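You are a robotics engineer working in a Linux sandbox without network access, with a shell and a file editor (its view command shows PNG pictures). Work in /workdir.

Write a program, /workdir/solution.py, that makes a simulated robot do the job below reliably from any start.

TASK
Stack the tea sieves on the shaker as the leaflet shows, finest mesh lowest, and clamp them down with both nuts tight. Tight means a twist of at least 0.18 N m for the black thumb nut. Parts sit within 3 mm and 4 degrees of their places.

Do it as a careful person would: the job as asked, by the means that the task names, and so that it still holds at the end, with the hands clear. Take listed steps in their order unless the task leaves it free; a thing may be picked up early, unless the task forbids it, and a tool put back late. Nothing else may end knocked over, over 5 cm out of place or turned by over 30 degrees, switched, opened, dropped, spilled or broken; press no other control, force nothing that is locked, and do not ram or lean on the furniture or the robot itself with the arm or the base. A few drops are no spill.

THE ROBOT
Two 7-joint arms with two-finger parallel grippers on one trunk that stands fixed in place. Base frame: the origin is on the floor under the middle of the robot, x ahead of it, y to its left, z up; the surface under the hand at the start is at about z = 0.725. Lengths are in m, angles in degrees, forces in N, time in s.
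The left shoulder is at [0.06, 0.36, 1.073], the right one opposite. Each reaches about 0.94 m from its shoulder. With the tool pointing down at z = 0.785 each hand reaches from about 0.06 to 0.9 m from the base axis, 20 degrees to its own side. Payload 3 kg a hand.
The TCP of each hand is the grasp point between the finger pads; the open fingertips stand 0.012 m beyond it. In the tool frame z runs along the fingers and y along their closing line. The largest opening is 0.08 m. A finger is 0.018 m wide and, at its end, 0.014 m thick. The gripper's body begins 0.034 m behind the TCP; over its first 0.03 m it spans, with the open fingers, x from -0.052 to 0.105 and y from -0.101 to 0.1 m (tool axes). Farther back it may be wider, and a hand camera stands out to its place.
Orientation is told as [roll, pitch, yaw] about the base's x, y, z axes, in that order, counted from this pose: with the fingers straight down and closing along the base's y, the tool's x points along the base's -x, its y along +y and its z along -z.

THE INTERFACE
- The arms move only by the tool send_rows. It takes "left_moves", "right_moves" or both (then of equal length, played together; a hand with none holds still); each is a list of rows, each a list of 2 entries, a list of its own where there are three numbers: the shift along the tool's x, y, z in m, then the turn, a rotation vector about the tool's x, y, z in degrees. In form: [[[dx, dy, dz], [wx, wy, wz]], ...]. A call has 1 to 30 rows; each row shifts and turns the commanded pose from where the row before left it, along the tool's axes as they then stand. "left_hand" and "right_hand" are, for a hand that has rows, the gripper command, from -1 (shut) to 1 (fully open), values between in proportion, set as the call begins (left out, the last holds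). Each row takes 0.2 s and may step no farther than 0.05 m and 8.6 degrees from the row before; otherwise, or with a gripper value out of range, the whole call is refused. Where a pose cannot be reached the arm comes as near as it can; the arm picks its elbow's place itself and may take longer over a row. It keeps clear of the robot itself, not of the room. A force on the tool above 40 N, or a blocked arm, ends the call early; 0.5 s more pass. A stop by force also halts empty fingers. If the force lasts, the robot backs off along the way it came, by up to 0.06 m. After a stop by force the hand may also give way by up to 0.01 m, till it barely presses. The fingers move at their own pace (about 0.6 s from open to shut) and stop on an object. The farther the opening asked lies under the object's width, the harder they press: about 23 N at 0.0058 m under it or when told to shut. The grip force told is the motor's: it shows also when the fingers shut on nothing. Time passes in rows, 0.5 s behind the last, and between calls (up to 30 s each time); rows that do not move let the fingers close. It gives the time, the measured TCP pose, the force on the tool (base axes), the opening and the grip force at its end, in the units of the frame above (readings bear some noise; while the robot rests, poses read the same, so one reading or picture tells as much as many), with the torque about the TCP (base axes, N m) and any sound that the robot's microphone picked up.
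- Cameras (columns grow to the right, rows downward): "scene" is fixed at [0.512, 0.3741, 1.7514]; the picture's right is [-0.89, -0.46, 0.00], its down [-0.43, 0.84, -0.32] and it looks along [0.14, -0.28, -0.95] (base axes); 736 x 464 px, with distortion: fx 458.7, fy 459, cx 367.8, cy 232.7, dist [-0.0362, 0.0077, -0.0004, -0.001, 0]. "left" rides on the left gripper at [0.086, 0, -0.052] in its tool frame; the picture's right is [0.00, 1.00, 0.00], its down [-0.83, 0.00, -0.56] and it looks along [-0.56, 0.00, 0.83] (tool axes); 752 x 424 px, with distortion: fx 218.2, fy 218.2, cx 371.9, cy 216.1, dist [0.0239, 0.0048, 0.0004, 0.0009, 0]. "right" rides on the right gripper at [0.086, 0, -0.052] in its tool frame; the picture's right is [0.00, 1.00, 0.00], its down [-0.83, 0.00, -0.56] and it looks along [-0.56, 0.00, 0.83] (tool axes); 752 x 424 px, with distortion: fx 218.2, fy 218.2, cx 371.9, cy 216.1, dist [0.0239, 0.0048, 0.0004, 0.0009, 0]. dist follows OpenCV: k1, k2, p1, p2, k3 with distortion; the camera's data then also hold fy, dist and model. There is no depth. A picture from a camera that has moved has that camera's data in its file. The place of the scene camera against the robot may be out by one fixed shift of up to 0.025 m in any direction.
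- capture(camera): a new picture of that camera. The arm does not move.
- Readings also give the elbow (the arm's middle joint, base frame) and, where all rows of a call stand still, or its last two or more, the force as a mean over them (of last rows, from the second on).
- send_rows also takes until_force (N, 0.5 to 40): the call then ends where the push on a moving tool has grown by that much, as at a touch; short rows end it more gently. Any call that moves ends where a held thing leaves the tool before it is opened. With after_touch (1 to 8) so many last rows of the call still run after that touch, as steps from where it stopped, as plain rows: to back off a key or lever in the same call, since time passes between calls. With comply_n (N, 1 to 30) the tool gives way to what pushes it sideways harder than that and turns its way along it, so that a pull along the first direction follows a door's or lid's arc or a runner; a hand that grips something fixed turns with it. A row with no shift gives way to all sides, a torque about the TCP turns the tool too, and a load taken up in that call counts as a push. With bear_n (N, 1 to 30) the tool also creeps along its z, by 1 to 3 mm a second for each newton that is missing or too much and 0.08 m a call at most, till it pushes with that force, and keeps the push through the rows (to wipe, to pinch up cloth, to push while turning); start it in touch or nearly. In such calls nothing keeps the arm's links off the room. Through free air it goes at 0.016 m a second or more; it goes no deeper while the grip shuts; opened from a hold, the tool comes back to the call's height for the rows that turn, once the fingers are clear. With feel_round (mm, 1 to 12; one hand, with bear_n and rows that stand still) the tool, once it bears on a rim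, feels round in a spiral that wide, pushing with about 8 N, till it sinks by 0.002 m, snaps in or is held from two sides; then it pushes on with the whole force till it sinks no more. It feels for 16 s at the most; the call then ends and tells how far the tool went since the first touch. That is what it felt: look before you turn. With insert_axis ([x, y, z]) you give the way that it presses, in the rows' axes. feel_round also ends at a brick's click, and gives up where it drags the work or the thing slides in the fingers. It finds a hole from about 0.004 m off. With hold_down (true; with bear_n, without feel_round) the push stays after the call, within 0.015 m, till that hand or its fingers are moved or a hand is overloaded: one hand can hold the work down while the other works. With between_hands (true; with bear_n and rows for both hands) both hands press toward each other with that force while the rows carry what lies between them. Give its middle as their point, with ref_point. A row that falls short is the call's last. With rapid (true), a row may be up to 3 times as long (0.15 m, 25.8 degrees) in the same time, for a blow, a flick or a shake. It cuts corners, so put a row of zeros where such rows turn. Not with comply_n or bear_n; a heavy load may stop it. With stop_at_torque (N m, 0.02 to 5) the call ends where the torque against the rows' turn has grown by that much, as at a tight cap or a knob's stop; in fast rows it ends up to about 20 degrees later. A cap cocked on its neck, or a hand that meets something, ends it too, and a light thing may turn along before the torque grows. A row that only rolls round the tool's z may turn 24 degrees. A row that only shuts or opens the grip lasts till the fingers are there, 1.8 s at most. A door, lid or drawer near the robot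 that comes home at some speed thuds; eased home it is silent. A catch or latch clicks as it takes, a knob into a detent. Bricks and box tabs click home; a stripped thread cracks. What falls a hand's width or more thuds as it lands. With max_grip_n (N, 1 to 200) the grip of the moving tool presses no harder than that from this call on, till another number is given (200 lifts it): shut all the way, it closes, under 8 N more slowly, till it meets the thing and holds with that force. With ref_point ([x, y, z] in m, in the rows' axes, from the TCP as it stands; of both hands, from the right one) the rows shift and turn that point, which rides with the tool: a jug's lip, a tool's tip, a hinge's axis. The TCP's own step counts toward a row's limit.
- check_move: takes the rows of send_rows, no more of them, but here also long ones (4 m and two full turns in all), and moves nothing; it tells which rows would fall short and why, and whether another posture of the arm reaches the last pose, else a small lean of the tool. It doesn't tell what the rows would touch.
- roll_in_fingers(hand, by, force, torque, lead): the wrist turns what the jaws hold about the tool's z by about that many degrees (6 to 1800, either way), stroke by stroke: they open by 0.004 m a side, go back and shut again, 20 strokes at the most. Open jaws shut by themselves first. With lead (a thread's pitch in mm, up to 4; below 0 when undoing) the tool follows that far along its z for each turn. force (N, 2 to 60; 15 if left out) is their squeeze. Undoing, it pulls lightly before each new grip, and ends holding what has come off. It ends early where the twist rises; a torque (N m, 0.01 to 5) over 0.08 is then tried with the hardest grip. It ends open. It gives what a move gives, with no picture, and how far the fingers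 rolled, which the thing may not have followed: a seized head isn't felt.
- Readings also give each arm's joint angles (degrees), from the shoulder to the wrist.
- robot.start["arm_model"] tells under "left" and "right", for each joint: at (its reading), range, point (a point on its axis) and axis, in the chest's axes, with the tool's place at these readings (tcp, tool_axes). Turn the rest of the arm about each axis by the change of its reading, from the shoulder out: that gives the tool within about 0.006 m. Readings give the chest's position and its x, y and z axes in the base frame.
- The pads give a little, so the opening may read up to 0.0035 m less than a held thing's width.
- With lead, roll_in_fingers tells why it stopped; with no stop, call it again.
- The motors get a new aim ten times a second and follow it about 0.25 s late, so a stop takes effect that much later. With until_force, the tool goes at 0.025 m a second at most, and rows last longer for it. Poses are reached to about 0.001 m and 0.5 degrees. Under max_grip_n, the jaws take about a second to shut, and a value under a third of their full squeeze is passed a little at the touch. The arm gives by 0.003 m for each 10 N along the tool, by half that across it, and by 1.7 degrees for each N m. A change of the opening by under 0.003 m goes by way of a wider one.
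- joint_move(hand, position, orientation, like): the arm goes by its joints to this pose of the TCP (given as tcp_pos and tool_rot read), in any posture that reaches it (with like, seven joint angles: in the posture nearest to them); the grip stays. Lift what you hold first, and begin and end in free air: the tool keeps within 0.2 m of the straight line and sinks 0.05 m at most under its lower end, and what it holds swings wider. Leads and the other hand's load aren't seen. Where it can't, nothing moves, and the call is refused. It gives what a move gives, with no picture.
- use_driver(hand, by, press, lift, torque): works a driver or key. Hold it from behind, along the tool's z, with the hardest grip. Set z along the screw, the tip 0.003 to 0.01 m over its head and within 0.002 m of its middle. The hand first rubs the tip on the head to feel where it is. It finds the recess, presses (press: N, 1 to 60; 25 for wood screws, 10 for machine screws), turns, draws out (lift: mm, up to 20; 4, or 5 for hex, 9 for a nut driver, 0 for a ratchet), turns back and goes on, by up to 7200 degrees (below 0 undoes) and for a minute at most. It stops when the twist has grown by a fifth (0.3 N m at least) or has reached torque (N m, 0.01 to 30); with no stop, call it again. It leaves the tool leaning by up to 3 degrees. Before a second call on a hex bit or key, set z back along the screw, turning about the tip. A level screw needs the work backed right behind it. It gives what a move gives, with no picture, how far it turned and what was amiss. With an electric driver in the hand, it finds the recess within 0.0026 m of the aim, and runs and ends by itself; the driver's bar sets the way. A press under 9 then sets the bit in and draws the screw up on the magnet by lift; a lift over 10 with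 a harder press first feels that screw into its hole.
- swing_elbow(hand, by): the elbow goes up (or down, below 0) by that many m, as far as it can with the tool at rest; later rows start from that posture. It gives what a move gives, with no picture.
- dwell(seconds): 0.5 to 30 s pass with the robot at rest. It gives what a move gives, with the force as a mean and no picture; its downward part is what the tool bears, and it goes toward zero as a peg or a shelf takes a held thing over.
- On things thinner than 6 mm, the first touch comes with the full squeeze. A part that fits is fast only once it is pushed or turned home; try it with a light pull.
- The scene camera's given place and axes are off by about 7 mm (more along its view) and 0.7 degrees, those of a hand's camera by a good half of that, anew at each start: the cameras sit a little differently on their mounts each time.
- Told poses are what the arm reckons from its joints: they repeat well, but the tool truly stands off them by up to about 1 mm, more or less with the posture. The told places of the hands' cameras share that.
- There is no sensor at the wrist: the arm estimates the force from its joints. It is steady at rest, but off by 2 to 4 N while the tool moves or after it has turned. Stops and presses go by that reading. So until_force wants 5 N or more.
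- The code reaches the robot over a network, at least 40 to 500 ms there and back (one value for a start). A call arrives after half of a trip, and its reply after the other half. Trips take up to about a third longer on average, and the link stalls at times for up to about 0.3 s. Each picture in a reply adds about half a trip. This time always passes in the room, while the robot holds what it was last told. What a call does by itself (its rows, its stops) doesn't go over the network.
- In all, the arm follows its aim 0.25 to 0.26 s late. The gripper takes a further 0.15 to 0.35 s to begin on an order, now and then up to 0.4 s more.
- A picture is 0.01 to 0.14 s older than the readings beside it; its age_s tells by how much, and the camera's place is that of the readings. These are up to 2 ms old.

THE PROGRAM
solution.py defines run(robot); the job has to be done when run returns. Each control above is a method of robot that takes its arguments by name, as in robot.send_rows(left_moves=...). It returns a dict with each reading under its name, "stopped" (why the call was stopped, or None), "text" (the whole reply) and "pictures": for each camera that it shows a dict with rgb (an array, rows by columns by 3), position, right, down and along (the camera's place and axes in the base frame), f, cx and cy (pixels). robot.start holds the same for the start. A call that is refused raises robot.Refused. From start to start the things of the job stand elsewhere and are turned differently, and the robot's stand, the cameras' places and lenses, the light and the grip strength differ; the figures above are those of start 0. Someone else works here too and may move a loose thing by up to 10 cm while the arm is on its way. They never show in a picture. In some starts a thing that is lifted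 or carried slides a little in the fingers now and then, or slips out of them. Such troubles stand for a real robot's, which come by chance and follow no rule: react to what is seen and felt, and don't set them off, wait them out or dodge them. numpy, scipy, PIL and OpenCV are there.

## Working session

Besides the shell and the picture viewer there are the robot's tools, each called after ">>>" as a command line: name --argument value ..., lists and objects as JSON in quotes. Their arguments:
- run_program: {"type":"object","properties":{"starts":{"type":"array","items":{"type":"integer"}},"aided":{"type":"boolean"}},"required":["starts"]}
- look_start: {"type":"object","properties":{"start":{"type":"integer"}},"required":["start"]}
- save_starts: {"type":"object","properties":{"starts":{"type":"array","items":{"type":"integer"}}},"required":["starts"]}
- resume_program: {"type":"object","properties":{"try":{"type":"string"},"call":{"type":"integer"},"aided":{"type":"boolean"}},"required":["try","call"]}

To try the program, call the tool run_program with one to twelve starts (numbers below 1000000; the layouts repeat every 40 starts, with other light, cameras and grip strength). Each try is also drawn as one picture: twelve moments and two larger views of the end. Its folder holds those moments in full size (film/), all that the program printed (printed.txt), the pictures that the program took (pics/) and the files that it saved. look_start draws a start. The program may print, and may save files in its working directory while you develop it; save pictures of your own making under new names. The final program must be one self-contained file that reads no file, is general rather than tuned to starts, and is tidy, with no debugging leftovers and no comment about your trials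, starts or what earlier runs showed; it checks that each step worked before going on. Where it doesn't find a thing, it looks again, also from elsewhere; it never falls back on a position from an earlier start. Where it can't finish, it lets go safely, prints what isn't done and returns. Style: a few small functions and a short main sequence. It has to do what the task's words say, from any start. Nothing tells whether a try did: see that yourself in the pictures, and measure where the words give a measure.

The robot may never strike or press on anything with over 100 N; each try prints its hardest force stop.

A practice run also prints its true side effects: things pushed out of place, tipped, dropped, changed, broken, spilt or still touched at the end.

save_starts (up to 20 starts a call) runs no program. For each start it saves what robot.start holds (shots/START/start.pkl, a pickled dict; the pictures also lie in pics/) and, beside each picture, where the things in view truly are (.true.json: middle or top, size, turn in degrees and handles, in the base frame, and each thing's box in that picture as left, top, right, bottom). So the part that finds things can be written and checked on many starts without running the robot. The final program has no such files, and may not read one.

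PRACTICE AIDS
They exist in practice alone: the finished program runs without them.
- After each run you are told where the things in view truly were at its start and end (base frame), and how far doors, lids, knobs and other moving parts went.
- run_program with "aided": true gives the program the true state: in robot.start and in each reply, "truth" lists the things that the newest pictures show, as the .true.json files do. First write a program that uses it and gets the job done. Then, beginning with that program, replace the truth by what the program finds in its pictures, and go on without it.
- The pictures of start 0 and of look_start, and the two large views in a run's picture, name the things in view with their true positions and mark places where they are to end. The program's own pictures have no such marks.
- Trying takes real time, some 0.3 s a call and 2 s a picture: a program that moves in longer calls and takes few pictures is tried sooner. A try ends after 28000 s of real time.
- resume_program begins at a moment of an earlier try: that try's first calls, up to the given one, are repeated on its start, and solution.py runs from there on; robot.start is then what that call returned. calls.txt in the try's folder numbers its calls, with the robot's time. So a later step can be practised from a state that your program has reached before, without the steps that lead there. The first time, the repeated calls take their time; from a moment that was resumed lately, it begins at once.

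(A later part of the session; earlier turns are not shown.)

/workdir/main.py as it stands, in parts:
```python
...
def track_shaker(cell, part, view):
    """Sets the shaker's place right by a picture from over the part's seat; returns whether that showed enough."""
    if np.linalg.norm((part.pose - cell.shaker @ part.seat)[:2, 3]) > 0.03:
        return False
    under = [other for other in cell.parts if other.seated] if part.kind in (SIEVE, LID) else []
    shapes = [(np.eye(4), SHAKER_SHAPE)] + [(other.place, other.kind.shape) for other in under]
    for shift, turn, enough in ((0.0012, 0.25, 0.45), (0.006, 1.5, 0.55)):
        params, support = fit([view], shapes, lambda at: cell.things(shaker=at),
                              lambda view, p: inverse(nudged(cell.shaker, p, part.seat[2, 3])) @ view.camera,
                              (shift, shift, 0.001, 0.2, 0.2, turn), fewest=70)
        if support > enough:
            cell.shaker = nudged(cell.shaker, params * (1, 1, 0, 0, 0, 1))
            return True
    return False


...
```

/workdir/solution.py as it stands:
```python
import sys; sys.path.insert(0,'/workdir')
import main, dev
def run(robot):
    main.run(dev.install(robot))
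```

```bash
cd /workdir; cat src/g_act.py
```

```text
# ---------------------------------------------------------------- getting about and looking

SEARCH_ROUND = ((-0.15, 0.25), (-0.15, -0.25), (0.05, 0.3), (0.05, -0.25), (-0.15, 0), (0.1, 0))


def travel(cell, arm, goal, without=None, opening=None):
    """Takes the arm and its load to the goal on a clear way; empty fingers get the opening asked."""
    opening = arm.opening if opening is None else opening
    balls = finger_balls(min(opening, arm.opening))
    if arm.load:
        balls = np.vstack([balls, load_balls(arm.load.kind, arm.in_hand)])
    stops = route(cell, arm, cell.solids(without), arm.pose, goal, balls, arm.roll)
    for stop in stops or ():
        arm.raise_elbow()
        narrower = opening if opening < arm.opening - 0.003 else None
        if arm.play(arm.line(arm.pose, stop, roll=arm.roll), narrower) or not (arm.is_at(stop) or not arm.slide(stop)):
            break
    if not arm.is_at(goal):
        cell.balked.append(goal)
        raise Trouble(arm.reply["stopped"] or "the hand did not get there")
    if opening > arm.opening + 0.003:
        arm.grip(opening)


def park(cell, arm):
    """Takes the arm out of the way, and there back into its plain posture."""
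    goal = parked(arm)
    with suppress(Trouble):
        if not arm.is_at(goal):
            travel(cell, arm, goal)
    if arm.is_wound() or not arm.is_at(goal):
        arm.unwind(goal)
    if not arm.is_at(goal):
        raise Trouble("the hand did not get out of the way")


def reach(cell, arm, goal, without=None, opening=None):
    park(cell, cell.other(arm))
    if arm.is_wound() and not arm.load:
        park(cell, arm)
    travel(cell, arm, goal, without, opening)


def views_of(cell, arm, target, stands):
    """Pictures of the target from those stands (distance, turn of the hand) that the arm can get to."""
    views = []
    for far, yaw in stands:
        tool = viewpoint(cell, arm, target, far, yaw * arm.sign)
        if tool is not None:
            with suppress(Trouble):
                reach(cell, arm, tool)
                views.append(View(arm))
    return views


def overview(arm, ahead, aside):
    """A picture from high above the table."""
    arm.slide(moved(arm.pose, UP * max(1.13 - arm.pose[2, 3], 0)), 0.035)
    arm.slide(pose((ahead, aside * arm.sign, 1.13)) @ DOWN, 0.035)
    return View(arm)


def survey(cell):
    """Finds the shaker, sets both cameras right by it, and finds the leaflet and the parts."""
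    views = []
    for ahead, aside in ((0.48, 0.18), (0.62, 0.18), (0.34, 0.25), (0.55, 0.4)):
        views += [overview(arm, ahead, aside) for arm in cell.arms]
        cell.shaker = find_shaker(views[-2:])
        if cell.shaker is not None:
            break
    else:
        raise Trouble("the shaker is not in sight")
    for arm in cell.arms:
        cell.room, cell.leaflet = room_round(cell.shaker), find_leaflet(cell, views)
        views += views_of(cell, arm, cell.shaker[:3, 3], ((0.34, 45), (0.24, -45), (0.34, -135), (0.24, 135)))
        if calibrate(cell, arm, [view for view in views if view.arm is arm]) < 0.45:
            raise Trouble(f"the {arm.side} camera does not make out the shaker")
    find_parts(cell, views)
    left, right = cell.parts[-2:]
    if not (left.lost or right.lost) and left.pose[1, 3] < right.pose[1, 3]:
        left.pose, right.pose = right.pose, left.pose


def nearer_arm(cell, point):
    return cell.arms[int(point[1] < 0)]


def lookalikes(cell, part):
    """Yields the poses of what looks like the part: round its last place, on the stack, then all over the table."""
    ledges = [BASE_Z] + [at[2, 3] + half[-1] for other in cell.parts if other.seated and other.kind is not NUT
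                         for at, half in solids_of(other.kind, cell.shaker @ other.seat)][-3:]
    places = [] if part.pose is None else [(*part.pose[:2, 3], BOARD_Z), (*cell.shaker[:2, 3], max(ledges) - 0.06)]
    places += [(*(cell.shaker[:2, 3] + offset), BOARD_Z) for offset in SEARCH_ROUND]
    for place in np.array(places):
        views = views_of(cell, nearer_arm(cell, place), place, ((0.34, 30), (0.34, -60), (0.34, -150)))
        if views:
            yield from [at for at, colour in sightings(cell, part, views, (0, 0.02, 0.04), ledges) if colour == part.colour][:2]


def near_fit(cell, part, guess):
    """How well near pictures from two sides bear out the part about there, however it is tilted, and its pose."""
    views = views_of(cell, nearer_arm(cell, guess[:3, 3]), guess[:3, 3], ((0.2, 0), (0.2, -90)))
    best = fallen_fit(cell, part, guess, views)
    is_it = views and could_lie(cell, part.kind, best[1]) and colour_of(part.kind, best[1], views) == part.colour
    return best if is_it else (0, guess)


def search(cell, part):
    """Looks for a lost part until a find is beyond doubt; failing that, the best find has to do."""
    best = (0.38, None)
    for guess in lookalikes(cell, part):
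        best = max(best, near_fit(cell, part, guess), key=BY_SUPPORT)
        if best[0] > 0.53:
            break
    if best[1] is None:
        raise Trouble(f"the {part.name} is not in sight")
    part.pose, part.lost = best[1], False


def look_at(cell, part, views):
    """Brings the part's pose up to date from near pictures. A slight roll of the bar is taken for an effect of its shadow."""
    seen = spot(cell, part, part.pose, views)
    if seen is None:
        part.lost, part.seated = True, False
        raise Trouble("it is not where it was")
    roll = np.degrees(seen[2, 1])
    part.pose = nudged(seen, (0, 0, 0, -roll, 0, 0), 0.01) if part.kind is BAR and abs(roll) < 6 else seen


def look_closely(cell, part):
    views = views_of(cell, nearer_arm(cell, part.pose[:3, 3]), part.pose[:3, 3], [(0.15, -45)])
    if views:
        look_at(cell, part, views)


# ---------------------------------------------------------------- carrying

def differs(a, b, shift, turn):
    return np.linalg.norm(a[:3, 3] - b[:3, 3]) > shift or np.linalg.norm(turn_of(inverse(a) @ b)) > turn


def go_down(cell, plan, tool, slack=0.005):
    """Goes down to the tool pose, to within the slack, and shuts the fingers; from a raised hold it goes on until it touches."""
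    arm, deepest = plan.arm, backed_off(tool, -plan.rise)
    arm.slide(deepest, 0.002 if plan.rise else 0.005, until_force=10)
    if np.linalg.norm((arm.pose - deepest)[:3, 3]) > slack + plan.rise or arm.grip(0):
        cell.balked.append(plan.pick)
        raise Trouble("the fingers met something beside it")


def grip_flat_bar(cell, bar, plan, tool):
    """Grips the bar. Where a finger lands on the board beside it, draws it away from that edge and takes a deeper hold."""
    arm, deeper, opening = plan.arm, backed_off(tool, 0.001 - plan.rise), 0.033
    go_down(cell, plan, tool, 0.01 - plan.rise)
    if (arm.pose - deeper)[2, 3] > 0.0015:
        shifts = np.outer(sorted(np.linspace(-0.02, 0.02, 41), key=abs), unit(tool[:3, 1] * (1, 1, 0)))
        shift = shifts[np.argmax(gaps(cell.solids(bar)[1:], moved(deeper, shifts), finger_balls(opening)) > 0.002)]
        arm.settle(moved(arm.pose, shift))
        bar.pose = moved(bar.pose, shift)
        arm.grip(opening)
        go_down(cell, plan, moved(backed_off(tool, 0.001), shift), 0.003)


def release(arm, opening):
    if arm.load:
        arm.load.pose, arm.load = arm.pose @ arm.in_hand, None
    arm.grip(opening)
    arm.slide(backed_off(arm.pose, APPROACH))


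def pick(cell, part, plan):
    """Goes to the part, looks whether it is still there, grips it and lifts it."""
    arm, kind, expected = plan.arm, part.kind, part.pose
    reach(cell, arm, backed_off(plan.pick, APPROACH), opening=kind.opening)
    look_at(cell, part, [View(arm)])
    if differs(aligned(kind, part.pose, expected), expected, 0.008, 8):
        raise Trouble("it lies otherwise than was thought")
    tool = aligned(kind, part.pose, expected) @ inverse(expected) @ plan.pick
    arm.slide(backed_off(tool, 0.025))
    if kind is BAR and tilt_of(part.pose) < 6:
        grip_flat_bar(cell, part, plan, tool)
    else:
        go_down(cell, plan, tool, 0.003 if kind is BAR else 0.005)
    if not kind.width[0] < arm.opening < kind.width[1]:
        cell.balked.append(plan.pick)
        part.lost = True
        raise Trouble("the fingers did not close on it")
    arm.load, arm.in_hand = part, inverse(arm.pose) @ part.pose
    arm.slide(backed_off(arm.pose, APPROACH), 0.012)
    check_load(cell, arm)


def check_load(cell, arm):
    """Makes sure that the part is in the hand, and measures how it sits there; returns the picture."""
    part, view = arm.load, View(arm)
    seen = spot(cell, part, view.tool @ arm.in_hand, [view])
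    if seen is None:
        raise Trouble("it is not in the hand as it should be")
    part.pose, arm.in_hand = seen, inverse(view.tool) @ seen
    return view


def tool_for(arm, goal, near):
    """The tool's pose that brings the load to the goal, turned about as the pose near is."""
    return aligned(arm.load.kind, goal, near @ arm.in_hand) @ inverse(arm.in_hand)


def lower(arm, place, lead_in):
    """Lowers the load until it bears, feeling for the way in if it stops short; returns whether it is down."""
    def is_down():
        return arm.pose[2, 3] - place[2, 3] < 0.003

    arm.settle(moved(place, UP * (lead_in + 0.004)))
    arm.slide(moved(place, -0.004 * UP), 0.004, until_force=6)
    if not is_down():
        arm.press()
    if not is_down():
        arm.press(feel_round=4)
    return is_down()


def put(cell, arm, goal, place):
    """Carries the load to the goal, lines it up by sight, sets it down and looks where it came to rest."""
    part, kind, on_shaker = arm.load, arm.load.kind, inverse(cell.shaker) @ goal
    for _ in range(3):
        reach(cell, arm, moved(tool_for(arm, cell.shaker @ on_shaker, place), UP * (kind.lead_in + HOVER)), part)
        track_shaker(cell, part, check_load(cell, arm))
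        if lower(arm, tool_for(arm, cell.shaker @ on_shaker, place), kind.lead_in):
            break
        arm.slide(moved(arm.pose, UP * HOVER))
    else:
        raise Trouble("it does not go down into its place")
    release(arm, kind.opening)
    view = View(arm)
    look_at(cell, part, [view])
    track_shaker(cell, part, view)


def set_aside(cell, arm):
    """Lays the load on a free spot, or failing that on what is under it."""
    part = arm.load
    for goal in free_spots(cell, part)[:60]:
        tools = goal @ spun(np.arange(0, 360, 10 if part.kind.is_round else 180)) @ inverse(arm.in_hand)
        costs = pose_costs(cell, arm, cell.solids(part), tools, part.kind.opening, APPROACH)
        if costs.min() < 3:
            with suppress(Trouble):
                reach(cell, arm, moved(tools[costs.argmin()], UP * APPROACH), part)
            break
    if arm.load:
        arm.slide(moved(arm.pose, UP * (TABLE_Z - 0.005 - (arm.pose @ arm.in_hand)[2, 3])), 0.005, until_force=6)
        release(arm, part.kind.opening)


def let_go(cell, arm):
    """Frees the hand and draws it back."""
    with suppress(Trouble):
        if arm.load:
            set_aside(cell, arm)
        elif not arm.is_at(parked(arm)):
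            if arm.read("gripper_force") > 5:
                arm.grip(arm.opening + 0.012)
            arm.slide(backed_off(arm.pose, 0.025))


def carry(cell, part, plan):
    pick(cell, part, plan)
    put(cell, plan.arm, plan.goal, plan.place)


def shove(cell, part, plan):
    """Shoves the part along the board, and looks where it ended."""
    arm = plan.arm
    reach(cell, arm, backed_off(plan.pick, APPROACH), opening=plan.opening)
    part.lost = True
    go_down(cell, plan, plan.pick)
    if arm.slide(moved(arm.pose, (plan.place - plan.pick)[:3, 3]), 0.005, until_force=15):
        cell.balked.append(plan.pick)
        raise Trouble("it does not slide")
    release(arm, plan.opening)
    part.pose = plan.goal
    search(cell, part)


def turn_over(cell, nut, plan):
    """Lifts an upturned nut and passes it to the other hand, which takes it by its face and lays it down upright."""
    giver, taker, back = plan.arm, cell.other(plan.arm), pose(-0.06 * UP)
    pick(cell, nut, plan)
    travel(cell, giver, pose((cell.shaker[0, 3] - 0.15, 0, 1.1), (-90 * giver.sign, 0, 0)) @ DOWN @ spun(35 * giver.sign), nut)
    check_load(cell, giver)
    tool = aligned(NUT, nut.pose, giver.pose) @ spun(90 * giver.sign) @ pose(0.017 * UP) @ DOWN
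    travel(cell, taker, tool @ back, nut, NUT.opening)
    take_nut(taker, nut.pose, taker.line(taker.pose, tool, 0.005), until_force=10)
    giver.load, taker.load, taker.in_hand = None, nut, inverse(taker.pose) @ nut.pose
    giver.grip(NUT.opening)
    giver.slide(giver.pose @ back)
    park(cell, giver)
    check_load(cell, taker)
    set_aside(cell, taker)
    look_closely(cell, nut)


def make_handy(cell, part):
    """Turns the part over, or carries or shoves it to a handier spot; returns whether there was a way."""
    upturned = part.kind is NUT and tilt_of(part.pose) > 150
    lift = (turn_over_plan(cell, part), turn_over) if upturned else (relay_plan(cell, part), carry)
    ways = [(plan, act) for plan, act in (lift, (shove_plan(cell, part), shove)) if plan]
    if ways:
        plan, act = min(ways, key=lambda way: way[0].cost)
        act(cell, part, plan)
    return bool(ways)


def lay_ready(cell, part):
    """Moves a part to a flat, free spot if it lies askew or will be out of reach beside the full stack."""
    look_closely(cell, part)
    for _ in range(2):
        if tilt_of(part.pose) < 6 and plans_to_seat(cell, part, part.pose) or not make_handy(cell, part):
            return


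def is_seated(cell, part):
    shift, turn = (0.005, 10) if part.kind is NUT else (0.0035, 3)
    return part.seated or not differs(aligned(part.kind, cell.shaker @ part.seat, part.pose), part.pose, shift, turn)


def seat(cell, part):
    """Brings a part to its seat, by way of a free spot if one hand cannot do it at one go."""
    for _ in range(4):
        if is_seated(cell, part):
            part.seated = True
            return
        plan = first_routed(cell, part, plans_to_seat(cell, part, part.pose))
        if plan:
            carry(cell, part, plan)
        elif not make_handy(cell, part):
            part.lost = True
            raise Trouble("no hand can take it to its place")
    raise Trouble("it does not sit right")


def lean_of(cell, arm):
    """How far the lid sits aside from the shaker's axis, seen from over the bar; nothing where the picture does not tell."""
    (lid, bar), view = cell.parts[5:7], View(arm)
    tracked = track_shaker(cell, bar, view)
    support, at = fit_part(cell, lid, cell.shaker @ lid.seat, [view], 0.002, 0.3)
    return (at - cell.shaker @ lid.seat)[:3, 3] * (1, 1, 0) * (tracked and support > 0.45)


def straighten(cell, lid):
    """Draws a leaning stack upright by the lid's knob; a little too far at first, to take up the play of the lower sieves."""
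    plan = knob_plan(cell, lid)
    if plan is None:
        return
    arm, hold = plan.arm, inverse(cell.shaker) @ plan.pick
    reach(cell, arm, backed_off(plan.pick, 0.05), opening=KNOB.opening)
    lean = lean_of(cell, arm)
    tool = moved(cell.shaker @ hold, lean)
    for _ in range(3):
        if np.linalg.norm(lean) < 0.0013:
            return
        go_down(cell, plan, tool)
        tool, upright = moved(tool, -lean), moved(arm.pose, -lean)
        arm.slide(moved(upright, -0.4 * lean))
        arm.settle(upright)
        release(arm, KNOB.opening)
        arm.slide(backed_off(tool, 0.05))
        lean = lean_of(cell, arm)


# ---------------------------------------------------------------- the nuts

CROSSWISE, NEAR_BAR, LEAST_TIGHT, MOST_TURN = 80, 1900, 2400, 4600


def arc(axis, hold, first, last, step, sunk, fall=PITCH / 360):
    """Tool poses for turning clockwise about the axis from one angle to another, going down with the thread."""
    angles = np.linspace(first, last, int(abs(last - first) / step) + 2)
    return moved(axis @ spun(-angles) @ hold, np.outer(np.minimum(sunk + (angles - first) * fall, THREAD_RUN), -UP))


def slips(arm, poses):
    """Turns on in short steps. Once the nut withstands the full grip, its corners pass under the pads and work the jaws."""
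    openings = [arm.opening]
    for start, goal in zip(poses, poses[1:]):
        if arm.play(np.array([goal]), start=start):
            raise Trouble(arm.reply["stopped"])
        openings.append(arm.opening)
    changes = np.diff(openings)
    return min(changes[changes > 0].sum(), -changes[changes < 0].sum()) > 0.0006


def axis_of(cell, nut, arm, hold):
    """The nut's seat, centred by looks from two sides; they also show whether it has gone down its thread."""
    axis, views = cell.shaker @ nut.seat, []
    for angle in (0, CROSSWISE):
        reach(cell, arm, backed_off(axis @ spun(-angle) @ hold, APPROACH), opening=NUT.opening)
        views.append(View(arm))
    nut.pose = cell.shaker @ nut.place
    look_at(cell, nut, views)
    *off, up = (nut.pose - cell.shaker @ nut.place)[:3, 3] + 0.011 * (nut.pose[:3, 2] - UP)
    if np.hypot(*off) > 0.005 or tilt_of(nut.pose) > 10:
        nut.seated, nut.turned = False, 0
        raise Trouble("it is not on its rod")
    if abs(up) > 0.003:
        nut.turned = max((axis - nut.pose)[2, 3], 0) * 360 / PITCH
    return moved(axis, np.r_[off, 0] / 2)


def felt(arm, axis, tool):
    """The axis, moved as far as the shut fingers have drawn the tool aside; off its middle, strokes would rock the stack."""
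    closing = tool[:3, 1]
    return moved(axis, closing * (closing @ (arm.pose - tool)[:3, 3]))


def take_nut(arm, axis, way, **options):
    """Goes this way with open fingers and shuts them on the nut; returns its axis as they find it."""
    if arm.play(way, **options):
        raise Trouble("the fingers met something beside the nut")
    arm.settle(way[-1])
    arm.grip(0)
    if not NUT.width[0] < arm.opening < NUT.width[1]:
        raise Trouble("the fingers did not close on it")
    return felt(arm, axis, way[-1])


def turn_nut(cell, nut, until_tight):
    """Turns a nut down, stroke by stroke: to just above the bar, or until it is tight."""
    seat(cell, nut)
    arm, hold, sweep = stroke_plan(cell, nut)
    sweep = CROSSWISE if nut.tight else sweep
    axis, step, angle, nut.tight = axis_of(cell, nut, arm, hold), 16 if tilt_of(hold) > 179.5 else 8, CROSSWISE, False
    axis = take_nut(arm, axis, arm.line(arm.pose, arc(axis, hold, angle, angle, step, nut.sunk)[0], 0.005), until_force=10)
    while not nut.tight if until_tight else nut.turned < NEAR_BAR:
        if nut.turned > MOST_TURN:
            raise Trouble("it does not get tight")
        arm.grip(NUT.opening)
        axis = take_nut(arm, axis, arc(axis, hold, angle, 0, 22 if step > 8 else step, nut.sunk, 0))
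        feeling = until_tight and nut.turned + sweep > LEAST_TIGHT
        angle = sweep - 70 * feeling if until_tight else min(sweep, NEAR_BAR - nut.turned)
        stroke = arc(axis, hold, 0, angle, step, nut.sunk)
        if arm.play(stroke[1:], start=stroke[0]):
            raise Trouble(arm.reply["stopped"])
        axis = felt(arm, axis, stroke[-1])
        nut.turned += angle
        if feeling:
            nut.tight = slips(arm, arc(axis, hold, angle, sweep, 8, nut.sunk))
            nut.turned, angle = nut.turned + 70, sweep
    release(arm, NUT.opening)


def run_down(cell, nut):
    turn_nut(cell, nut, until_tight=False)


def tighten(cell, nut):
    turn_nut(cell, nut, until_tight=True)


# ---------------------------------------------------------------- the job

def persist(cell, step, part):
    """Does a step; after a trouble the hands are freed, what is lost is looked for, and the step is tried again."""
    for _ in range(8):
        for other in cell.parts:
            if other.lost:
                search(cell, other)
        try:
            return step(cell, part)
        except Trouble as trouble:
            print(f"{part.name}: {trouble}")
            for arm in cell.arms:
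                let_go(cell, arm)
    raise Trouble(f"gave up on the {part.name}")


def run(robot):
    cell = Cell(robot, [Arm(robot, "left"), Arm(robot, "right")])
    *sieves, lid, bar, left_nut, right_nut = cell.parts
    try:
        survey(cell)
        for part in (right_nut, left_nut, bar):
            with suppress(Trouble):
                persist(cell, lay_ready, part)
        for part in (*sieves, lid, bar):
            persist(cell, seat, part)
        for nut in (left_nut, right_nut):
            persist(cell, run_down, nut)
        with suppress(Trouble):
            persist(cell, straighten, lid)
        for nut in (right_nut, left_nut) * 2:
            persist(cell, tighten, nut)
        print("Done: the sieves are stacked and both nuts are tight.")
    except Trouble as trouble:
        undone = [part.name for part in cell.parts if not part.seated or part.kind is NUT and not part.tight]
        print(f"Not done ({trouble}):", ", ".join(undone))
    for arm in cell.arms if cell.room else ():
        with suppress(Trouble):
            park(cell, arm)
```

```bash
cd /workdir; sed -i 's/fewest=70)/fewest=50)/' src/f_see.py && ./build.sh && cp main.py solution.py && grep -n "fewest" solution.py; grep -n "^import\|^from\|open(\|pickle" solution.py
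```

```text
772:def fit(views, shapes, solids, placing, spread, fewest=12):
780:        if len(rates) < fewest:
865:                              (shift, shift, 0.001, 0.2, 0.2, turn), fewest=50)
2:from collections import namedtuple
3:from contextlib import suppress
4:from dataclasses import dataclass, field, replace
5:from itertools import product
6:from operator import itemgetter
8:import cv2
9:import numpy as np
10:from scipy.ndimage import maximum_filter
11:from scipy.spatial.transform import Rotation
```

>>> run_program --starts '[400,404,406,414,416,436,437,421,409,427,432,418]' --aided false

```text
start 400: the program ran to its end; ended at 1057 s after 627 calls; force stops 0; side effects: none; picture: runs/054_start400/film.png
truly, at the start (base frame, m): sieve pan middle [0.687, -0.216, 0.752], turned 82.0 degrees; blue sieve middle [0.849, -0.267, 0.752], turned 4.0 degrees; green sieve middle [0.856, 0.322, 0.752], turned 149.0 degrees; yellow sieve middle [0.694, 0.242, 0.752], turned 78.0 degrees; red sieve middle [0.824, -0.129, 0.752], turned -177.0 degrees; sieve lid middle [0.61, -0.064, 0.747], turned 85.0 degrees; clamp bar middle [0.636, 0.088, 0.738], turned -47.0 degrees; black thumb nut middle [0.62, 0.461, 0.733], turned -18.0 degrees; black thumb nut middle [0.586, 0.287, 0.734], turned 27.0 degrees; sieve set board middle [0.75, 0.04, 0.729], turned -90.0 degrees; shaker base middle [0.8, 0.04, 0.854], turned -90.0 degrees; folded teal t-shirt middle [0.774, -0.519, 0.754], turned -89.0 degrees; folded teal t-shirt middle [0.791, -0.514, 0.734], turned -91.0 degrees
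truly, at the end (base frame, m): sieve pan middle [0.8, 0.039, 0.788], turned 112.0 degrees; blue sieve middle [0.8, 0.04, 0.818], turned 34.0 degrees; green sieve middle [0.8, 0.04, 0.848], turned 157.0 degrees; yellow sieve middle [0.8, 0.04, 0.878], turned 57.0 degrees; red sieve middle [0.8, 0.039, 0.908], turned -166.0 degrees; sieve lid middle [0.801, 0.04, 0.933], turned 104.0 degrees; clamp bar middle [0.801, 0.039, 0.953], turned -90.0 degrees; black thumb nut middle [0.8, 0.115, 0.966], turned -39.0 degrees; black thumb nut middle [0.8, -0.037, 0.965], turned -49.0 degrees
Done: the sieves are stacked and both nuts are tight.

start 404: the program ran to its end; ended at 935 s after 541 calls; force stops 0; side effects: none; picture: runs/054_start404/film.png
truly, at the start (base frame, m): sieve pan middle [0.625, -0.37, 0.752], turned -90.0 degrees; blue sieve middle [0.77, -0.37, 0.752], turned -90.0 degrees; green sieve middle [0.862, 0.245, 0.75], turned 3.0 degrees; yellow sieve middle [0.614, 0.321, 0.75], turned 71.0 degrees; red sieve middle [0.77, -0.24, 0.752], turned -90.0 degrees; sieve lid middle [0.625, -0.235, 0.747], turned -90.0 degrees; clamp bar middle [0.526, -0.24, 0.73], turned -89.0 degrees; black thumb nut middle [0.821, 0.126, 0.741], turned -38.0 degrees; black thumb nut middle [0.705, 0.082, 0.741], turned 148.0 degrees; shaker base middle [0.75, -0.06, 0.854], turned -90.0 degrees; sieve set board middle [0.7, -0.06, 0.729], turned -90.0 degrees; folded teal t-shirt middle [0.724, -0.619, 0.754], turned -89.0 degrees; folded teal t-shirt middle [0.741, -0.614, 0.734], turned -91.0 degrees
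truly, at the end (base frame, m): sieve pan middle [0.751, -0.06, 0.788], turned -62.0 degrees; blue sieve middle [0.75, -0.06, 0.818], turned -68.0 degrees; green sieve middle [0.75, -0.06, 0.848], turned -31.0 degrees; yellow sieve middle [0.751, -0.06, 0.878], turned 20.0 degrees; red sieve middle [0.751, -0.061, 0.908], turned -81.0 degrees; sieve lid middle [0.75, -0.061, 0.933], turned -81.0 degrees; clamp bar middle [0.751, -0.061, 0.953], turned -91.0 degrees; black thumb nut middle [0.752, 0.016, 0.966], turned -51.0 degrees; black thumb nut middle [0.749, -0.136, 0.965], turned -126.0 degrees
blue sieve: it is not where it was
Done: the sieves are stacked and both nuts are tight.

start 406: the program ran to its end; ended at 871 s after 577 calls; force stops 0; side effects: none; picture: runs/054_start406/film.png
truly, at the start (base frame, m): sieve pan middle [0.475, -0.27, 0.752], turned -90.0 degrees; blue sieve middle [0.62, -0.27, 0.752], turned -90.0 degrees; green sieve middle [0.64, 0.361, 0.752], turned -63.0 degrees; yellow sieve middle [0.444, 0.383, 0.752], turned -122.0 degrees; red sieve middle [0.62, -0.14, 0.752], turned -90.0 degrees; sieve lid middle [0.475, -0.135, 0.747], turned -90.0 degrees; clamp bar middle [0.379, -0.159, 0.73], turned -88.0 degrees; black thumb nut middle [0.461, 0.215, 0.741], turned -123.0 degrees; black thumb nut middle [0.672, 0.212, 0.741], turned -167.0 degrees; folded teal t-shirt middle [0.574, -0.519, 0.754], turned -89.0 degrees; folded teal t-shirt middle [0.591, -0.514, 0.734], turned -91.0 degrees; shaker base middle [0.6, 0.04, 0.854], turned -90.0 degrees; sieve set board middle [0.55, 0.04, 0.729], turned -90.0 degrees; sieve leaflet middle [0.877, 0.109, 0.858], turned -98.0 degrees
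truly, at the end (base frame, m): sieve pan middle [0.599, 0.041, 0.788], turned -29.0 degrees; blue sieve middle [0.6, 0.04, 0.818], turned -69.0 degrees; green sieve middle [0.6, 0.04, 0.848], turned -92.0 degrees; yellow sieve middle [0.599, 0.04, 0.878], turned -168.0 degrees; red sieve middle [0.599, 0.04, 0.908], turned -81.0 degrees; sieve lid middle [0.598, 0.04, 0.933], turned -91.0 degrees; clamp bar middle [0.599, 0.04, 0.953], turned -91.0 degrees; black thumb nut middle [0.6, 0.116, 0.966], turned -121.0 degrees; black thumb nut middle [0.598, -0.036, 0.965], turned -70.0 degrees
pan: it is not where it was
yellow sieve: it slipped out of the fingers
red sieve: it is not in the hand as it should be
Done: the sieves are stacked and both nuts are tight.

start 414: the program ran to its end; ended at 1132 s after 591 calls; force stops 0; side effects: none; picture: runs/054_start414/film.png
truly, at the start (base frame, m): sieve pan middle [0.675, -0.37, 0.752], turned -90.0 degrees; blue sieve middle [0.82, -0.37, 0.752], turned -90.0 degrees; green sieve middle [0.805, 0.34, 0.749], turned 66.0 degrees; yellow sieve middle [0.657, 0.282, 0.752], turned 4.0 degrees; red sieve middle [0.82, -0.24, 0.752], turned -90.0 degrees; sieve lid middle [0.675, -0.235, 0.747], turned -90.0 degrees; clamp bar middle [0.574, 0.062, 0.73], turned 89.0 degrees; black thumb nut middle [0.63, -0.148, 0.741], turned 20.0 degrees; black thumb nut middle [0.589, 0.192, 0.734], turned -77.0 degrees; sieve set board middle [0.75, -0.06, 0.729], turned -90.0 degrees; shaker base middle [0.8, -0.06, 0.854], turned -90.0 degrees
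truly, at the end (base frame, m): sieve pan middle [0.801, -0.06, 0.788], turned -61.0 degrees; blue sieve middle [0.8, -0.061, 0.818], turned -62.0 degrees; green sieve middle [0.801, -0.061, 0.848], turned -55.0 degrees; yellow sieve middle [0.801, -0.061, 0.878], turned -37.0 degrees; red sieve middle [0.8, -0.06, 0.908], turned -80.0 degrees; sieve lid middle [0.8, -0.06, 0.933], turned -79.0 degrees; clamp bar middle [0.8, -0.061, 0.953], turned -91.0 degrees; black thumb nut middle [0.8, -0.136, 0.965], turned 146.0 degrees; black thumb nut middle [0.8, 0.016, 0.966], turned 50.0 degrees
Done: the sieves are stacked and both nuts are tight.

start 416: the program ran to its end; ended at 1000 s after 583 calls; force stops 0; side effects: none; picture: runs/054_start416/film.png
truly, at the start (base frame, m): sieve pan middle [0.595, -0.263, 0.752], turned -94.0 degrees; blue sieve middle [0.72, -0.27, 0.752], turned -90.0 degrees; green sieve middle [0.807, 0.36, 0.751], turned -26.0 degrees; yellow sieve middle [0.597, 0.429, 0.75], turned -143.0 degrees; red sieve middle [0.72, -0.14, 0.752], turned -90.0 degrees; sieve lid middle [0.575, -0.135, 0.747], turned -90.0 degrees; clamp bar middle [0.471, 0.026, 0.73], turned 90.0 degrees; black thumb nut middle [0.604, 0.265, 0.741], turned -13.0 degrees; black thumb nut middle [0.518, 0.176, 0.741], turned -28.0 degrees; shaker base middle [0.7, 0.04, 0.854], turned -90.0 degrees; sieve set board middle [0.65, 0.04, 0.729], turned -90.0 degrees
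truly, at the end (base frame, m): sieve pan middle [0.701, 0.04, 0.788], turned -66.0 degrees; blue sieve middle [0.701, 0.04, 0.818], turned -69.0 degrees; green sieve middle [0.701, 0.04, 0.848], turned -56.0 degrees; yellow sieve middle [0.702, 0.04, 0.878], turned 166.0 degrees; red sieve middle [0.701, 0.039, 0.908], turned -81.0 degrees; sieve lid middle [0.701, 0.039, 0.933], turned -53.0 degrees; clamp bar middle [0.7, 0.04, 0.953], turned 90.0 degrees; black thumb nut middle [0.7, 0.116, 0.966], turned -25.0 degrees; black thumb nut middle [0.7, -0.036, 0.965], turned 38.0 degrees
lid: it slipped out of the fingers
Done: the sieves are stacked and both nuts are tight.

start 436: the program ran to its end; ended at 1056 s after 611 calls; force stops 0; side effects: none; picture: runs/054_start436/film.png
truly, at the start (base frame, m): sieve pan middle [0.675, -0.27, 0.752], turned -90.0 degrees; blue sieve middle [0.82, -0.27, 0.752], turned -90.0 degrees; green sieve middle [0.811, 0.32, 0.752], turned 75.0 degrees; yellow sieve middle [0.631, 0.37, 0.752], turned 125.0 degrees; red sieve middle [0.82, -0.14, 0.752], turned -90.0 degrees; sieve lid middle [0.675, -0.135, 0.747], turned -90.0 degrees; clamp bar middle [0.571, 0.023, 0.73], turned 90.0 degrees; black thumb nut middle [0.642, 0.247, 0.741], turned 116.0 degrees; black thumb nut middle [0.688, 0.063, 0.741], turned 118.0 degrees
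truly, at the end (base frame, m): sieve pan middle [0.801, 0.039, 0.788], turned -60.0 degrees; blue sieve middle [0.801, 0.04, 0.818], turned -52.0 degrees; green sieve middle [0.801, 0.04, 0.848], turned 54.0 degrees; yellow sieve middle [0.802, 0.039, 0.878], turned 93.0 degrees; red sieve middle [0.802, 0.039, 0.908], turned -69.0 degrees; sieve lid middle [0.802, 0.04, 0.933], turned -110.0 degrees; clamp bar middle [0.802, 0.04, 0.953], turned 90.0 degrees; black thumb nut middle [0.801, 0.116, 0.966], turned 115.0 degrees; black thumb nut middle [0.801, -0.036, 0.965], turned -163.0 degrees
Done: the sieves are stacked and both nuts are tight.

start 437: the program ran to its end; ended at 1014 s after 596 calls; force stops 0; side effects: none; picture: runs/054_start437/film.png
truly, at the start (base frame, m): sieve pan middle [0.618, -0.315, 0.752], turned -101.0 degrees; blue sieve middle [0.82, -0.32, 0.752], turned -90.0 degrees; green sieve middle [0.846, 0.265, 0.752], turned -43.0 degrees; yellow sieve middle [0.61, 0.334, 0.75], turned -141.0 degrees; red sieve middle [0.82, -0.19, 0.752], turned -90.0 degrees; sieve lid middle [0.675, -0.185, 0.747], turned -90.0 degrees; clamp bar middle [0.618, 0.013, 0.738], turned -89.0 degrees; black thumb nut middle [0.629, 0.143, 0.741], turned -153.0 degrees; black thumb nut middle [0.72, 0.184, 0.741], turned 153.0 degrees; sieve set board middle [0.75, -0.01, 0.729], turned -90.0 degrees; shaker base middle [0.8, -0.01, 0.854], turned -90.0 degrees
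truly, at the end (base frame, m): sieve pan middle [0.8, -0.009, 0.788], turned -69.0 degrees; blue sieve middle [0.8, -0.01, 0.818], turned -68.0 degrees; green sieve middle [0.8, -0.009, 0.848], turned -61.0 degrees; yellow sieve middle [0.8, -0.009, 0.878], turned 67.0 degrees; red sieve middle [0.8, -0.01, 0.908], turned -68.0 degrees; sieve lid middle [0.8, -0.009, 0.933], turned -80.0 degrees; clamp bar middle [0.8, -0.01, 0.953], turned -91.0 degrees; black thumb nut middle [0.799, -0.085, 0.965], turned -86.0 degrees; black thumb nut middle [0.8, 0.067, 0.966], turned 176.0 degrees
left nut: it is not where it was
Done: the sieves are stacked and both nuts are tight.

start 421: the program ran to its end; ended at 871 s after 528 calls; force stops 0; side effects: none; picture: runs/054_start421/film.png
truly, at the start (base frame, m): sieve pan middle [0.499, -0.268, 0.752], turned 166.0 degrees; blue sieve middle [0.67, -0.32, 0.752], turned -90.0 degrees; green sieve middle [0.686, 0.321, 0.752], turned 83.0 degrees; yellow sieve middle [0.516, 0.374, 0.75], turned -167.0 degrees; red sieve middle [0.708, -0.197, 0.752], turned -93.0 degrees; sieve lid middle [0.477, -0.126, 0.747], turned 174.0 degrees; clamp bar middle [0.443, 0.076, 0.736], turned 86.0 degrees; black thumb nut middle [0.495, 0.218, 0.741], turned -91.0 degrees; black thumb nut middle [0.691, 0.205, 0.741], turned -91.0 degrees; shaker base middle [0.65, -0.01, 0.854], turned -90.0 degrees; sieve set board middle [0.6, -0.01, 0.729], turned -90.0 degrees; folded teal t-shirt middle [0.624, -0.569, 0.754], turned -89.0 degrees
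truly, at the end (base frame, m): sieve pan middle [0.651, -0.01, 0.788], turned -125.0 degrees; blue sieve middle [0.651, -0.01, 0.818], turned -61.0 degrees; green sieve middle [0.65, -0.009, 0.848], turned 51.0 degrees; yellow sieve middle [0.65, -0.009, 0.878], turned 133.0 degrees; red sieve middle [0.651, -0.009, 0.908], turned -72.0 degrees; sieve lid middle [0.651, -0.01, 0.933], turned 173.0 degrees; clamp bar middle [0.65, -0.011, 0.953], turned 88.0 degrees; black thumb nut middle [0.652, 0.066, 0.966], turned -103.0 degrees; black thumb nut middle [0.649, -0.086, 0.965], turned -26.0 degrees
clamp bar: it lies otherwise than was thought
Done: the sieves are stacked and both nuts are tight.

start 409: the program ran to its end; ended at 782 s after 470 calls; force stops 0; side effects: none; picture: runs/054_start409/film.png
truly, at the start (base frame, m): sieve pan middle [0.625, -0.22, 0.752], turned -90.0 degrees; blue sieve middle [0.77, -0.22, 0.752], turned -90.0 degrees; green sieve middle [0.77, 0.475, 0.75], turned 170.0 degrees; yellow sieve middle [0.598, 0.318, 0.752], turned 21.0 degrees; red sieve middle [0.77, -0.09, 0.752], turned -90.0 degrees; sieve lid middle [0.625, -0.085, 0.747], turned -90.0 degrees; clamp bar middle [0.582, 0.123, 0.738], turned 145.0 degrees; black thumb nut middle [0.847, 0.37, 0.741], turned -98.0 degrees; black thumb nut middle [0.729, 0.228, 0.741], turned 41.0 degrees; shaker base middle [0.75, 0.09, 0.854], turned -90.0 degrees; sieve set board middle [0.7, 0.09, 0.729], turned -90.0 degrees
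truly, at the end (base frame, m): sieve pan middle [0.75, 0.09, 0.788], turned -40.0 degrees; blue sieve middle [0.751, 0.09, 0.818], turned -60.0 degrees; green sieve middle [0.751, 0.09, 0.848], turned 130.0 degrees; yellow sieve middle [0.751, 0.09, 0.878], turned -1.0 degrees; red sieve middle [0.752, 0.089, 0.908], turned -70.0 degrees; sieve lid middle [0.751, 0.091, 0.933], turned -70.0 degrees; clamp bar middle [0.751, 0.09, 0.953], turned 90.0 degrees; black thumb nut middle [0.75, 0.166, 0.966], turned -74.0 degrees; black thumb nut middle [0.75, 0.014, 0.965], turned -164.0 degrees
Done: the sieves are stacked and both nuts are tight.

start 427: the program ran to its end; ended at 1011 s after 585 calls; force stops 4, the hardest at 40 N; side effects: none; picture: runs/054_start427/film.png
truly, at the start (base frame, m): sieve pan middle [0.575, -0.42, 0.752], turned -90.0 degrees; blue sieve middle [0.72, -0.42, 0.752], turned -90.0 degrees; green sieve middle [0.751, 0.141, 0.752], turned 104.0 degrees; yellow sieve middle [0.743, 0.297, 0.748], turned -45.0 degrees; red sieve middle [0.72, -0.29, 0.752], turned -90.0 degrees; sieve lid middle [0.592, -0.284, 0.747], turned -3.0 degrees; clamp bar middle [0.565, -0.11, 0.738], turned -90.0 degrees; black thumb nut middle [0.492, -0.247, 0.737], turned 61.0 degrees; black thumb nut middle [0.487, -0.038, 0.734], turned 64.0 degrees; sieve set board middle [0.65, -0.11, 0.729], turned -90.0 degrees; shaker base middle [0.7, -0.11, 0.854], turned -90.0 degrees
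truly, at the end (base frame, m): sieve pan middle [0.701, -0.11, 0.788], turned -49.0 degrees; blue sieve middle [0.7, -0.11, 0.818], turned -69.0 degrees; green sieve middle [0.701, -0.11, 0.848], turned 84.0 degrees; yellow sieve middle [0.701, -0.111, 0.878], turned -85.0 degrees; red sieve middle [0.701, -0.111, 0.908], turned -80.0 degrees; sieve lid middle [0.702, -0.112, 0.933], turned 36.0 degrees; clamp bar middle [0.701, -0.11, 0.953], turned -91.0 degrees; black thumb nut middle [0.699, -0.186, 0.965], turned -61.0 degrees; black thumb nut middle [0.701, -0.034, 0.966], turned 54.0 degrees
lid: the fingers met something beside it
lid: the fingers met something beside it
lid: the fingers met something beside it
clamp bar: the fingers met something beside it
Done: the sieves are stacked and both nuts are tight.

start 432: the program ran to its end; ended at 796 s after 548 calls; force stops 0; side effects: none; picture: runs/054_start432/film.png
truly, at the start (base frame, m): sieve pan middle [0.425, -0.32, 0.752], turned -90.0 degrees; blue sieve middle [0.57, -0.32, 0.752], turned -90.0 degrees; green sieve middle [0.626, 0.377, 0.749], turned 35.0 degrees; yellow sieve middle [0.438, 0.366, 0.751], turned 138.0 degrees; red sieve middle [0.57, -0.19, 0.752], turned -90.0 degrees; sieve lid middle [0.392, -0.143, 0.747], turned 76.0 degrees; clamp bar middle [0.339, 0.094, 0.735], turned -92.0 degrees; black thumb nut middle [0.404, -0.009, 0.741], turned 25.0 degrees; black thumb nut middle [0.662, 0.252, 0.734], turned -25.0 degrees; shaker base middle [0.55, -0.01, 0.854], turned -90.0 degrees; sieve leaflet middle [0.828, -0.091, 0.858], turned -107.0 degrees; sieve set board middle [0.5, -0.01, 0.729], turned -90.0 degrees
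truly, at the end (base frame, m): sieve pan middle [0.55, -0.01, 0.788], turned -62.0 degrees; blue sieve middle [0.551, -0.01, 0.818], turned -62.0 degrees; green sieve middle [0.551, -0.01, 0.848], turned -17.0 degrees; yellow sieve middle [0.551, -0.01, 0.878], turned 65.0 degrees; red sieve middle [0.551, -0.01, 0.908], turned -81.0 degrees; sieve lid middle [0.551, -0.01, 0.933], turned 115.0 degrees; clamp bar middle [0.55, -0.011, 0.953], turned -91.0 degrees; black thumb nut middle [0.549, -0.086, 0.965], turned 98.0 degrees; black thumb nut middle [0.552, 0.066, 0.966], turned -27.0 degrees
clamp bar: it lies otherwise than was thought
Done: the sieves are stacked and both nuts are tight.

start 418: the program ran to its end; ended at 929 s after 573 calls; force stops 0; side effects: none; picture: runs/054_start418/film.png
truly, at the start (base frame, m): sieve pan middle [0.575, -0.27, 0.752], turned -90.0 degrees; blue sieve middle [0.72, -0.27, 0.752], turned -90.0 degrees; green sieve middle [0.812, 0.356, 0.75], turned 167.0 degrees; yellow sieve middle [0.586, 0.404, 0.752], turned 71.0 degrees; red sieve middle [0.72, -0.14, 0.752], turned -90.0 degrees; sieve lid middle [0.575, -0.135, 0.747], turned -90.0 degrees; clamp bar middle [0.652, 0.195, 0.738], turned -5.0 degrees; black thumb nut middle [0.467, 0.318, 0.733], turned 53.0 degrees; black thumb nut middle [0.479, 0.239, 0.733], turned -147.0 degrees; shaker base middle [0.7, 0.04, 0.854], turned -90.0 degrees; folded teal t-shirt middle [0.674, -0.519, 0.754], turned -89.0 degrees; sieve set board middle [0.65, 0.04, 0.729], turned -90.0 degrees; folded teal t-shirt middle [0.691, -0.514, 0.734], turned -91.0 degrees
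truly, at the end (base frame, m): sieve pan middle [0.7, 0.041, 0.788], turned -59.0 degrees; blue sieve middle [0.7, 0.041, 0.818], turned -67.0 degrees; green sieve middle [0.699, 0.04, 0.848], turned 134.0 degrees; yellow sieve middle [0.699, 0.041, 0.878], turned 31.0 degrees; red sieve middle [0.698, 0.04, 0.908], turned -80.0 degrees; sieve lid middle [0.698, 0.039, 0.933], turned -57.0 degrees; clamp bar middle [0.7, 0.039, 0.953], turned -90.0 degrees; black thumb nut middle [0.7, 0.116, 0.966], turned 41.0 degrees; black thumb nut middle [0.699, -0.036, 0.965], turned -87.0 degrees
lid: it slipped out of the fingers
Done: the sieves are stacked and both nuts are tight.
```

```bash
cd /workdir; cmp main.py solution.py && echo same; ls runs/054_start427; cat runs/054_start427/printed.txt | head -30; grep -n -i "stop" runs/054_start427/calls.txt | head -20; wc -l runs/054_start427/calls.txt
```

```text
same
calls.txt
film
film.png
pics
printed.txt
solution.py
lid: the fingers met something beside it
lid: the fingers met something beside it
lid: the fingers met something beside it
clamp bar: the fingers met something beside it
Done: the sieves are stacked and both nuts are tight.
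585 runs/054_start427/calls.txt
```

View /workdir/runs/054_start427/film.png

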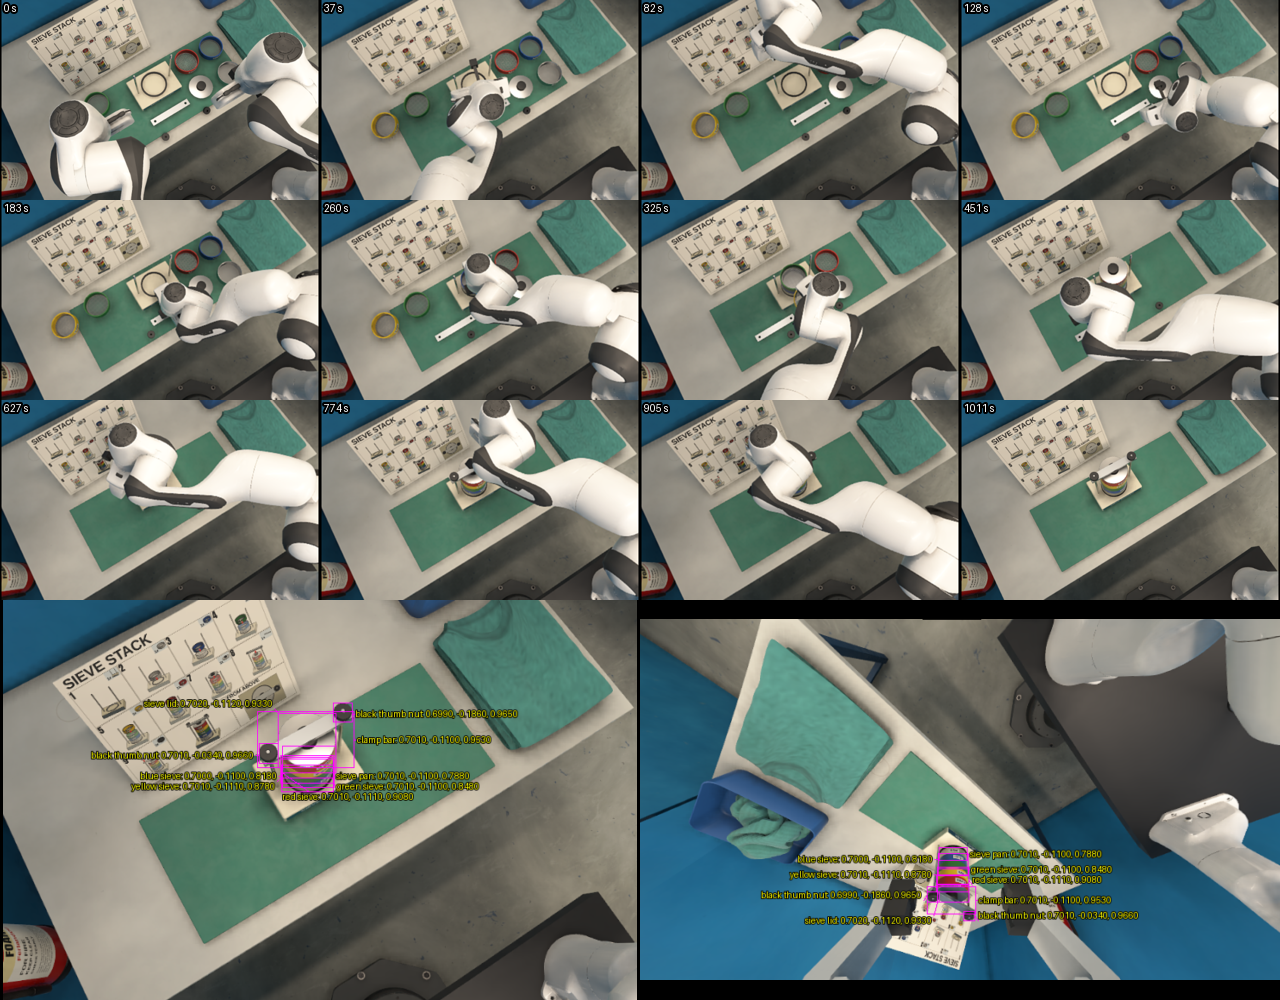

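```bash
cd /workdir; head -3 runs/054_start427/calls.txt | cut -c1-300; ls runs/054_start427/pics | grep png | tr '\n' ' '; echo; awk 'NR>=175 && NR<=290' runs/054_start427/calls.txt | cut -c1-150
```

```text
1 1.1 s send_rows
2 3.3 s send_rows
3 4.6 s dwell
000_left.png 000_right.png 000_scene.png 004_left.png 009_right.png 015_left.png 018_left.png 024_left.png 029_left.png 036_right.png 040_right.png 045_right.png 050_right.png 058_right.png 062_right.png 069_right.png 073_right.png 081_right.png 089_right.png 093_right.png 100_right.png 103_right.png 111_right.png 114_right.png 118_right.png 125_right.png 129_right.png 136_right.png 141_right.png 147_right.png 152_right.png 158_right.png 164_right.png 171_right.png 176_right.png 183_right.png 189_left.png 195_left.png 202_left.png 209_left.png 216_left.png 222_left.png 227_left.png 234_left.png 241_right.png 247_right.png 254_right.png 261_right.png 268_right.png 276_right.png 286_right.png 295_right.png 302_right.png 306_right.png 313_right.png 318_right.png 328_left.png 335_left.png 339_left.png 346_left.png 353_right.png 359_right.png 364_right.png 371_right.png 374_right.png 378_right.png 431_right.png 438_right.png 442_right.png 448_right.png 451_right.png 454_right.png 504_right.png 507_right.png 510_right.png 556_right.png 559_right.png 589_right.png 592_right.png 616_right.png 619_right.png 
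175 301.6 s send_rows
176 302.9 s dwell
177 303.2 s capture
178 305.0 s send_rows
179 307.1 s send_rows
180 310.5 s send_rows
181 311.7 s send_rows
182 313.1 s dwell
183 313.4 s capture
184 315.4 s send_rows
185 317.2 s send_rows
186 318.7 s send_rows
187 320.1 s send_rows
188 321.4 s dwell
189 321.7 s capture
190 325.4 s send_rows
191 327.0 s send_rows
192 328.4 s dwell
193 328.7 s capture
194 330.4 s send_rows
195 331.4 s send_rows
196 333.2 s send_rows
197 334.7 s send_rows
198 336.0 s send_rows
199 337.4 s dwell
200 337.7 s capture
201 339.4 s send_rows
202 344.4 s send_rows
203 345.8 s swing_elbow
204 350.8 s send_rows
205 352.1 s dwell
206 352.4 s capture
207 353.6 s send_rows
208 355.5 s send_rows
209 356.9 s send_rows
210 358.5 s send_rows
211 359.8 s dwell
212 360.1 s capture
213 362.4 s send_rows
214 364.0 s send_rows
215 366.2 s send_rows
216 367.9 s send_rows
217 369.2 s dwell
218 369.5 s capture
219 371.1 s send_rows
220 372.3 s send_rows
221 374.2 s send_rows
222 375.6 s send_rows
223 376.8 s send_rows
224 378.1 s dwell
225 378.5 s capture
226 380.5 s send_rows
227 383.0 s send_rows
228 384.2 s send_rows
229 385.7 s send_rows
230 387.0 s dwell
231 387.4 s capture
232 388.6 s send_rows
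233 390.6 s send_rows
234 392.0 s send_rows
235 393.2 s send_rows
236 394.7 s send_rows
237 396.1 s send_rows
238 397.5 s dwell
239 397.8 s capture
240 399.1 s send_rows
241 401.1 s send_rows
242 402.3 s send_rows
243 403.6 s send_rows
244 405.9 s send_rows
245 407.1 s send_rows
246 408.3 s send_rows
247 409.7 s dwell
248 410.0 s capture
249 411.3 s send_rows
250 413.1 s send_rows
251 414.4 s send_rows
252 415.7 s send_rows
253 418.4 s send_rows
254 419.6 s send_rows
255 421.1 s send_rows
256 422.4 s dwell
257 422.7 s capture
258 424.0 s send_rows
259 425.8 s send_rows
260 427.8 s send_rows
261 429.2 s send_rows
262 430.5 s dwell
263 430.8 s capture
264 433.8 s send_rows
265 436.4 s send_rows
266 437.7 s dwell
267 438.0 s capture
268 440.6 s send_rows
269 441.6 s send_rows
270 443.8 s send_rows
271 445.2 s send_rows
272 446.5 s send_rows
273 447.8 s dwell
274 448.1 s capture
275 451.0 s send_rows
276 453.0 s send_rows
277 454.4 s dwell
278 454.7 s capture
279 456.0 s send_rows
280 457.8 s send_rows
281 459.1 s send_rows
282 460.3 s send_rows
283 465.5 s send_rows
284 466.8 s swing_elbow
285 471.6 s send_rows
286 473.0 s send_rows
287 474.3 s dwell
288 474.7 s capture
289 475.9 s send_rows
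290 477.9 s send_rows
```

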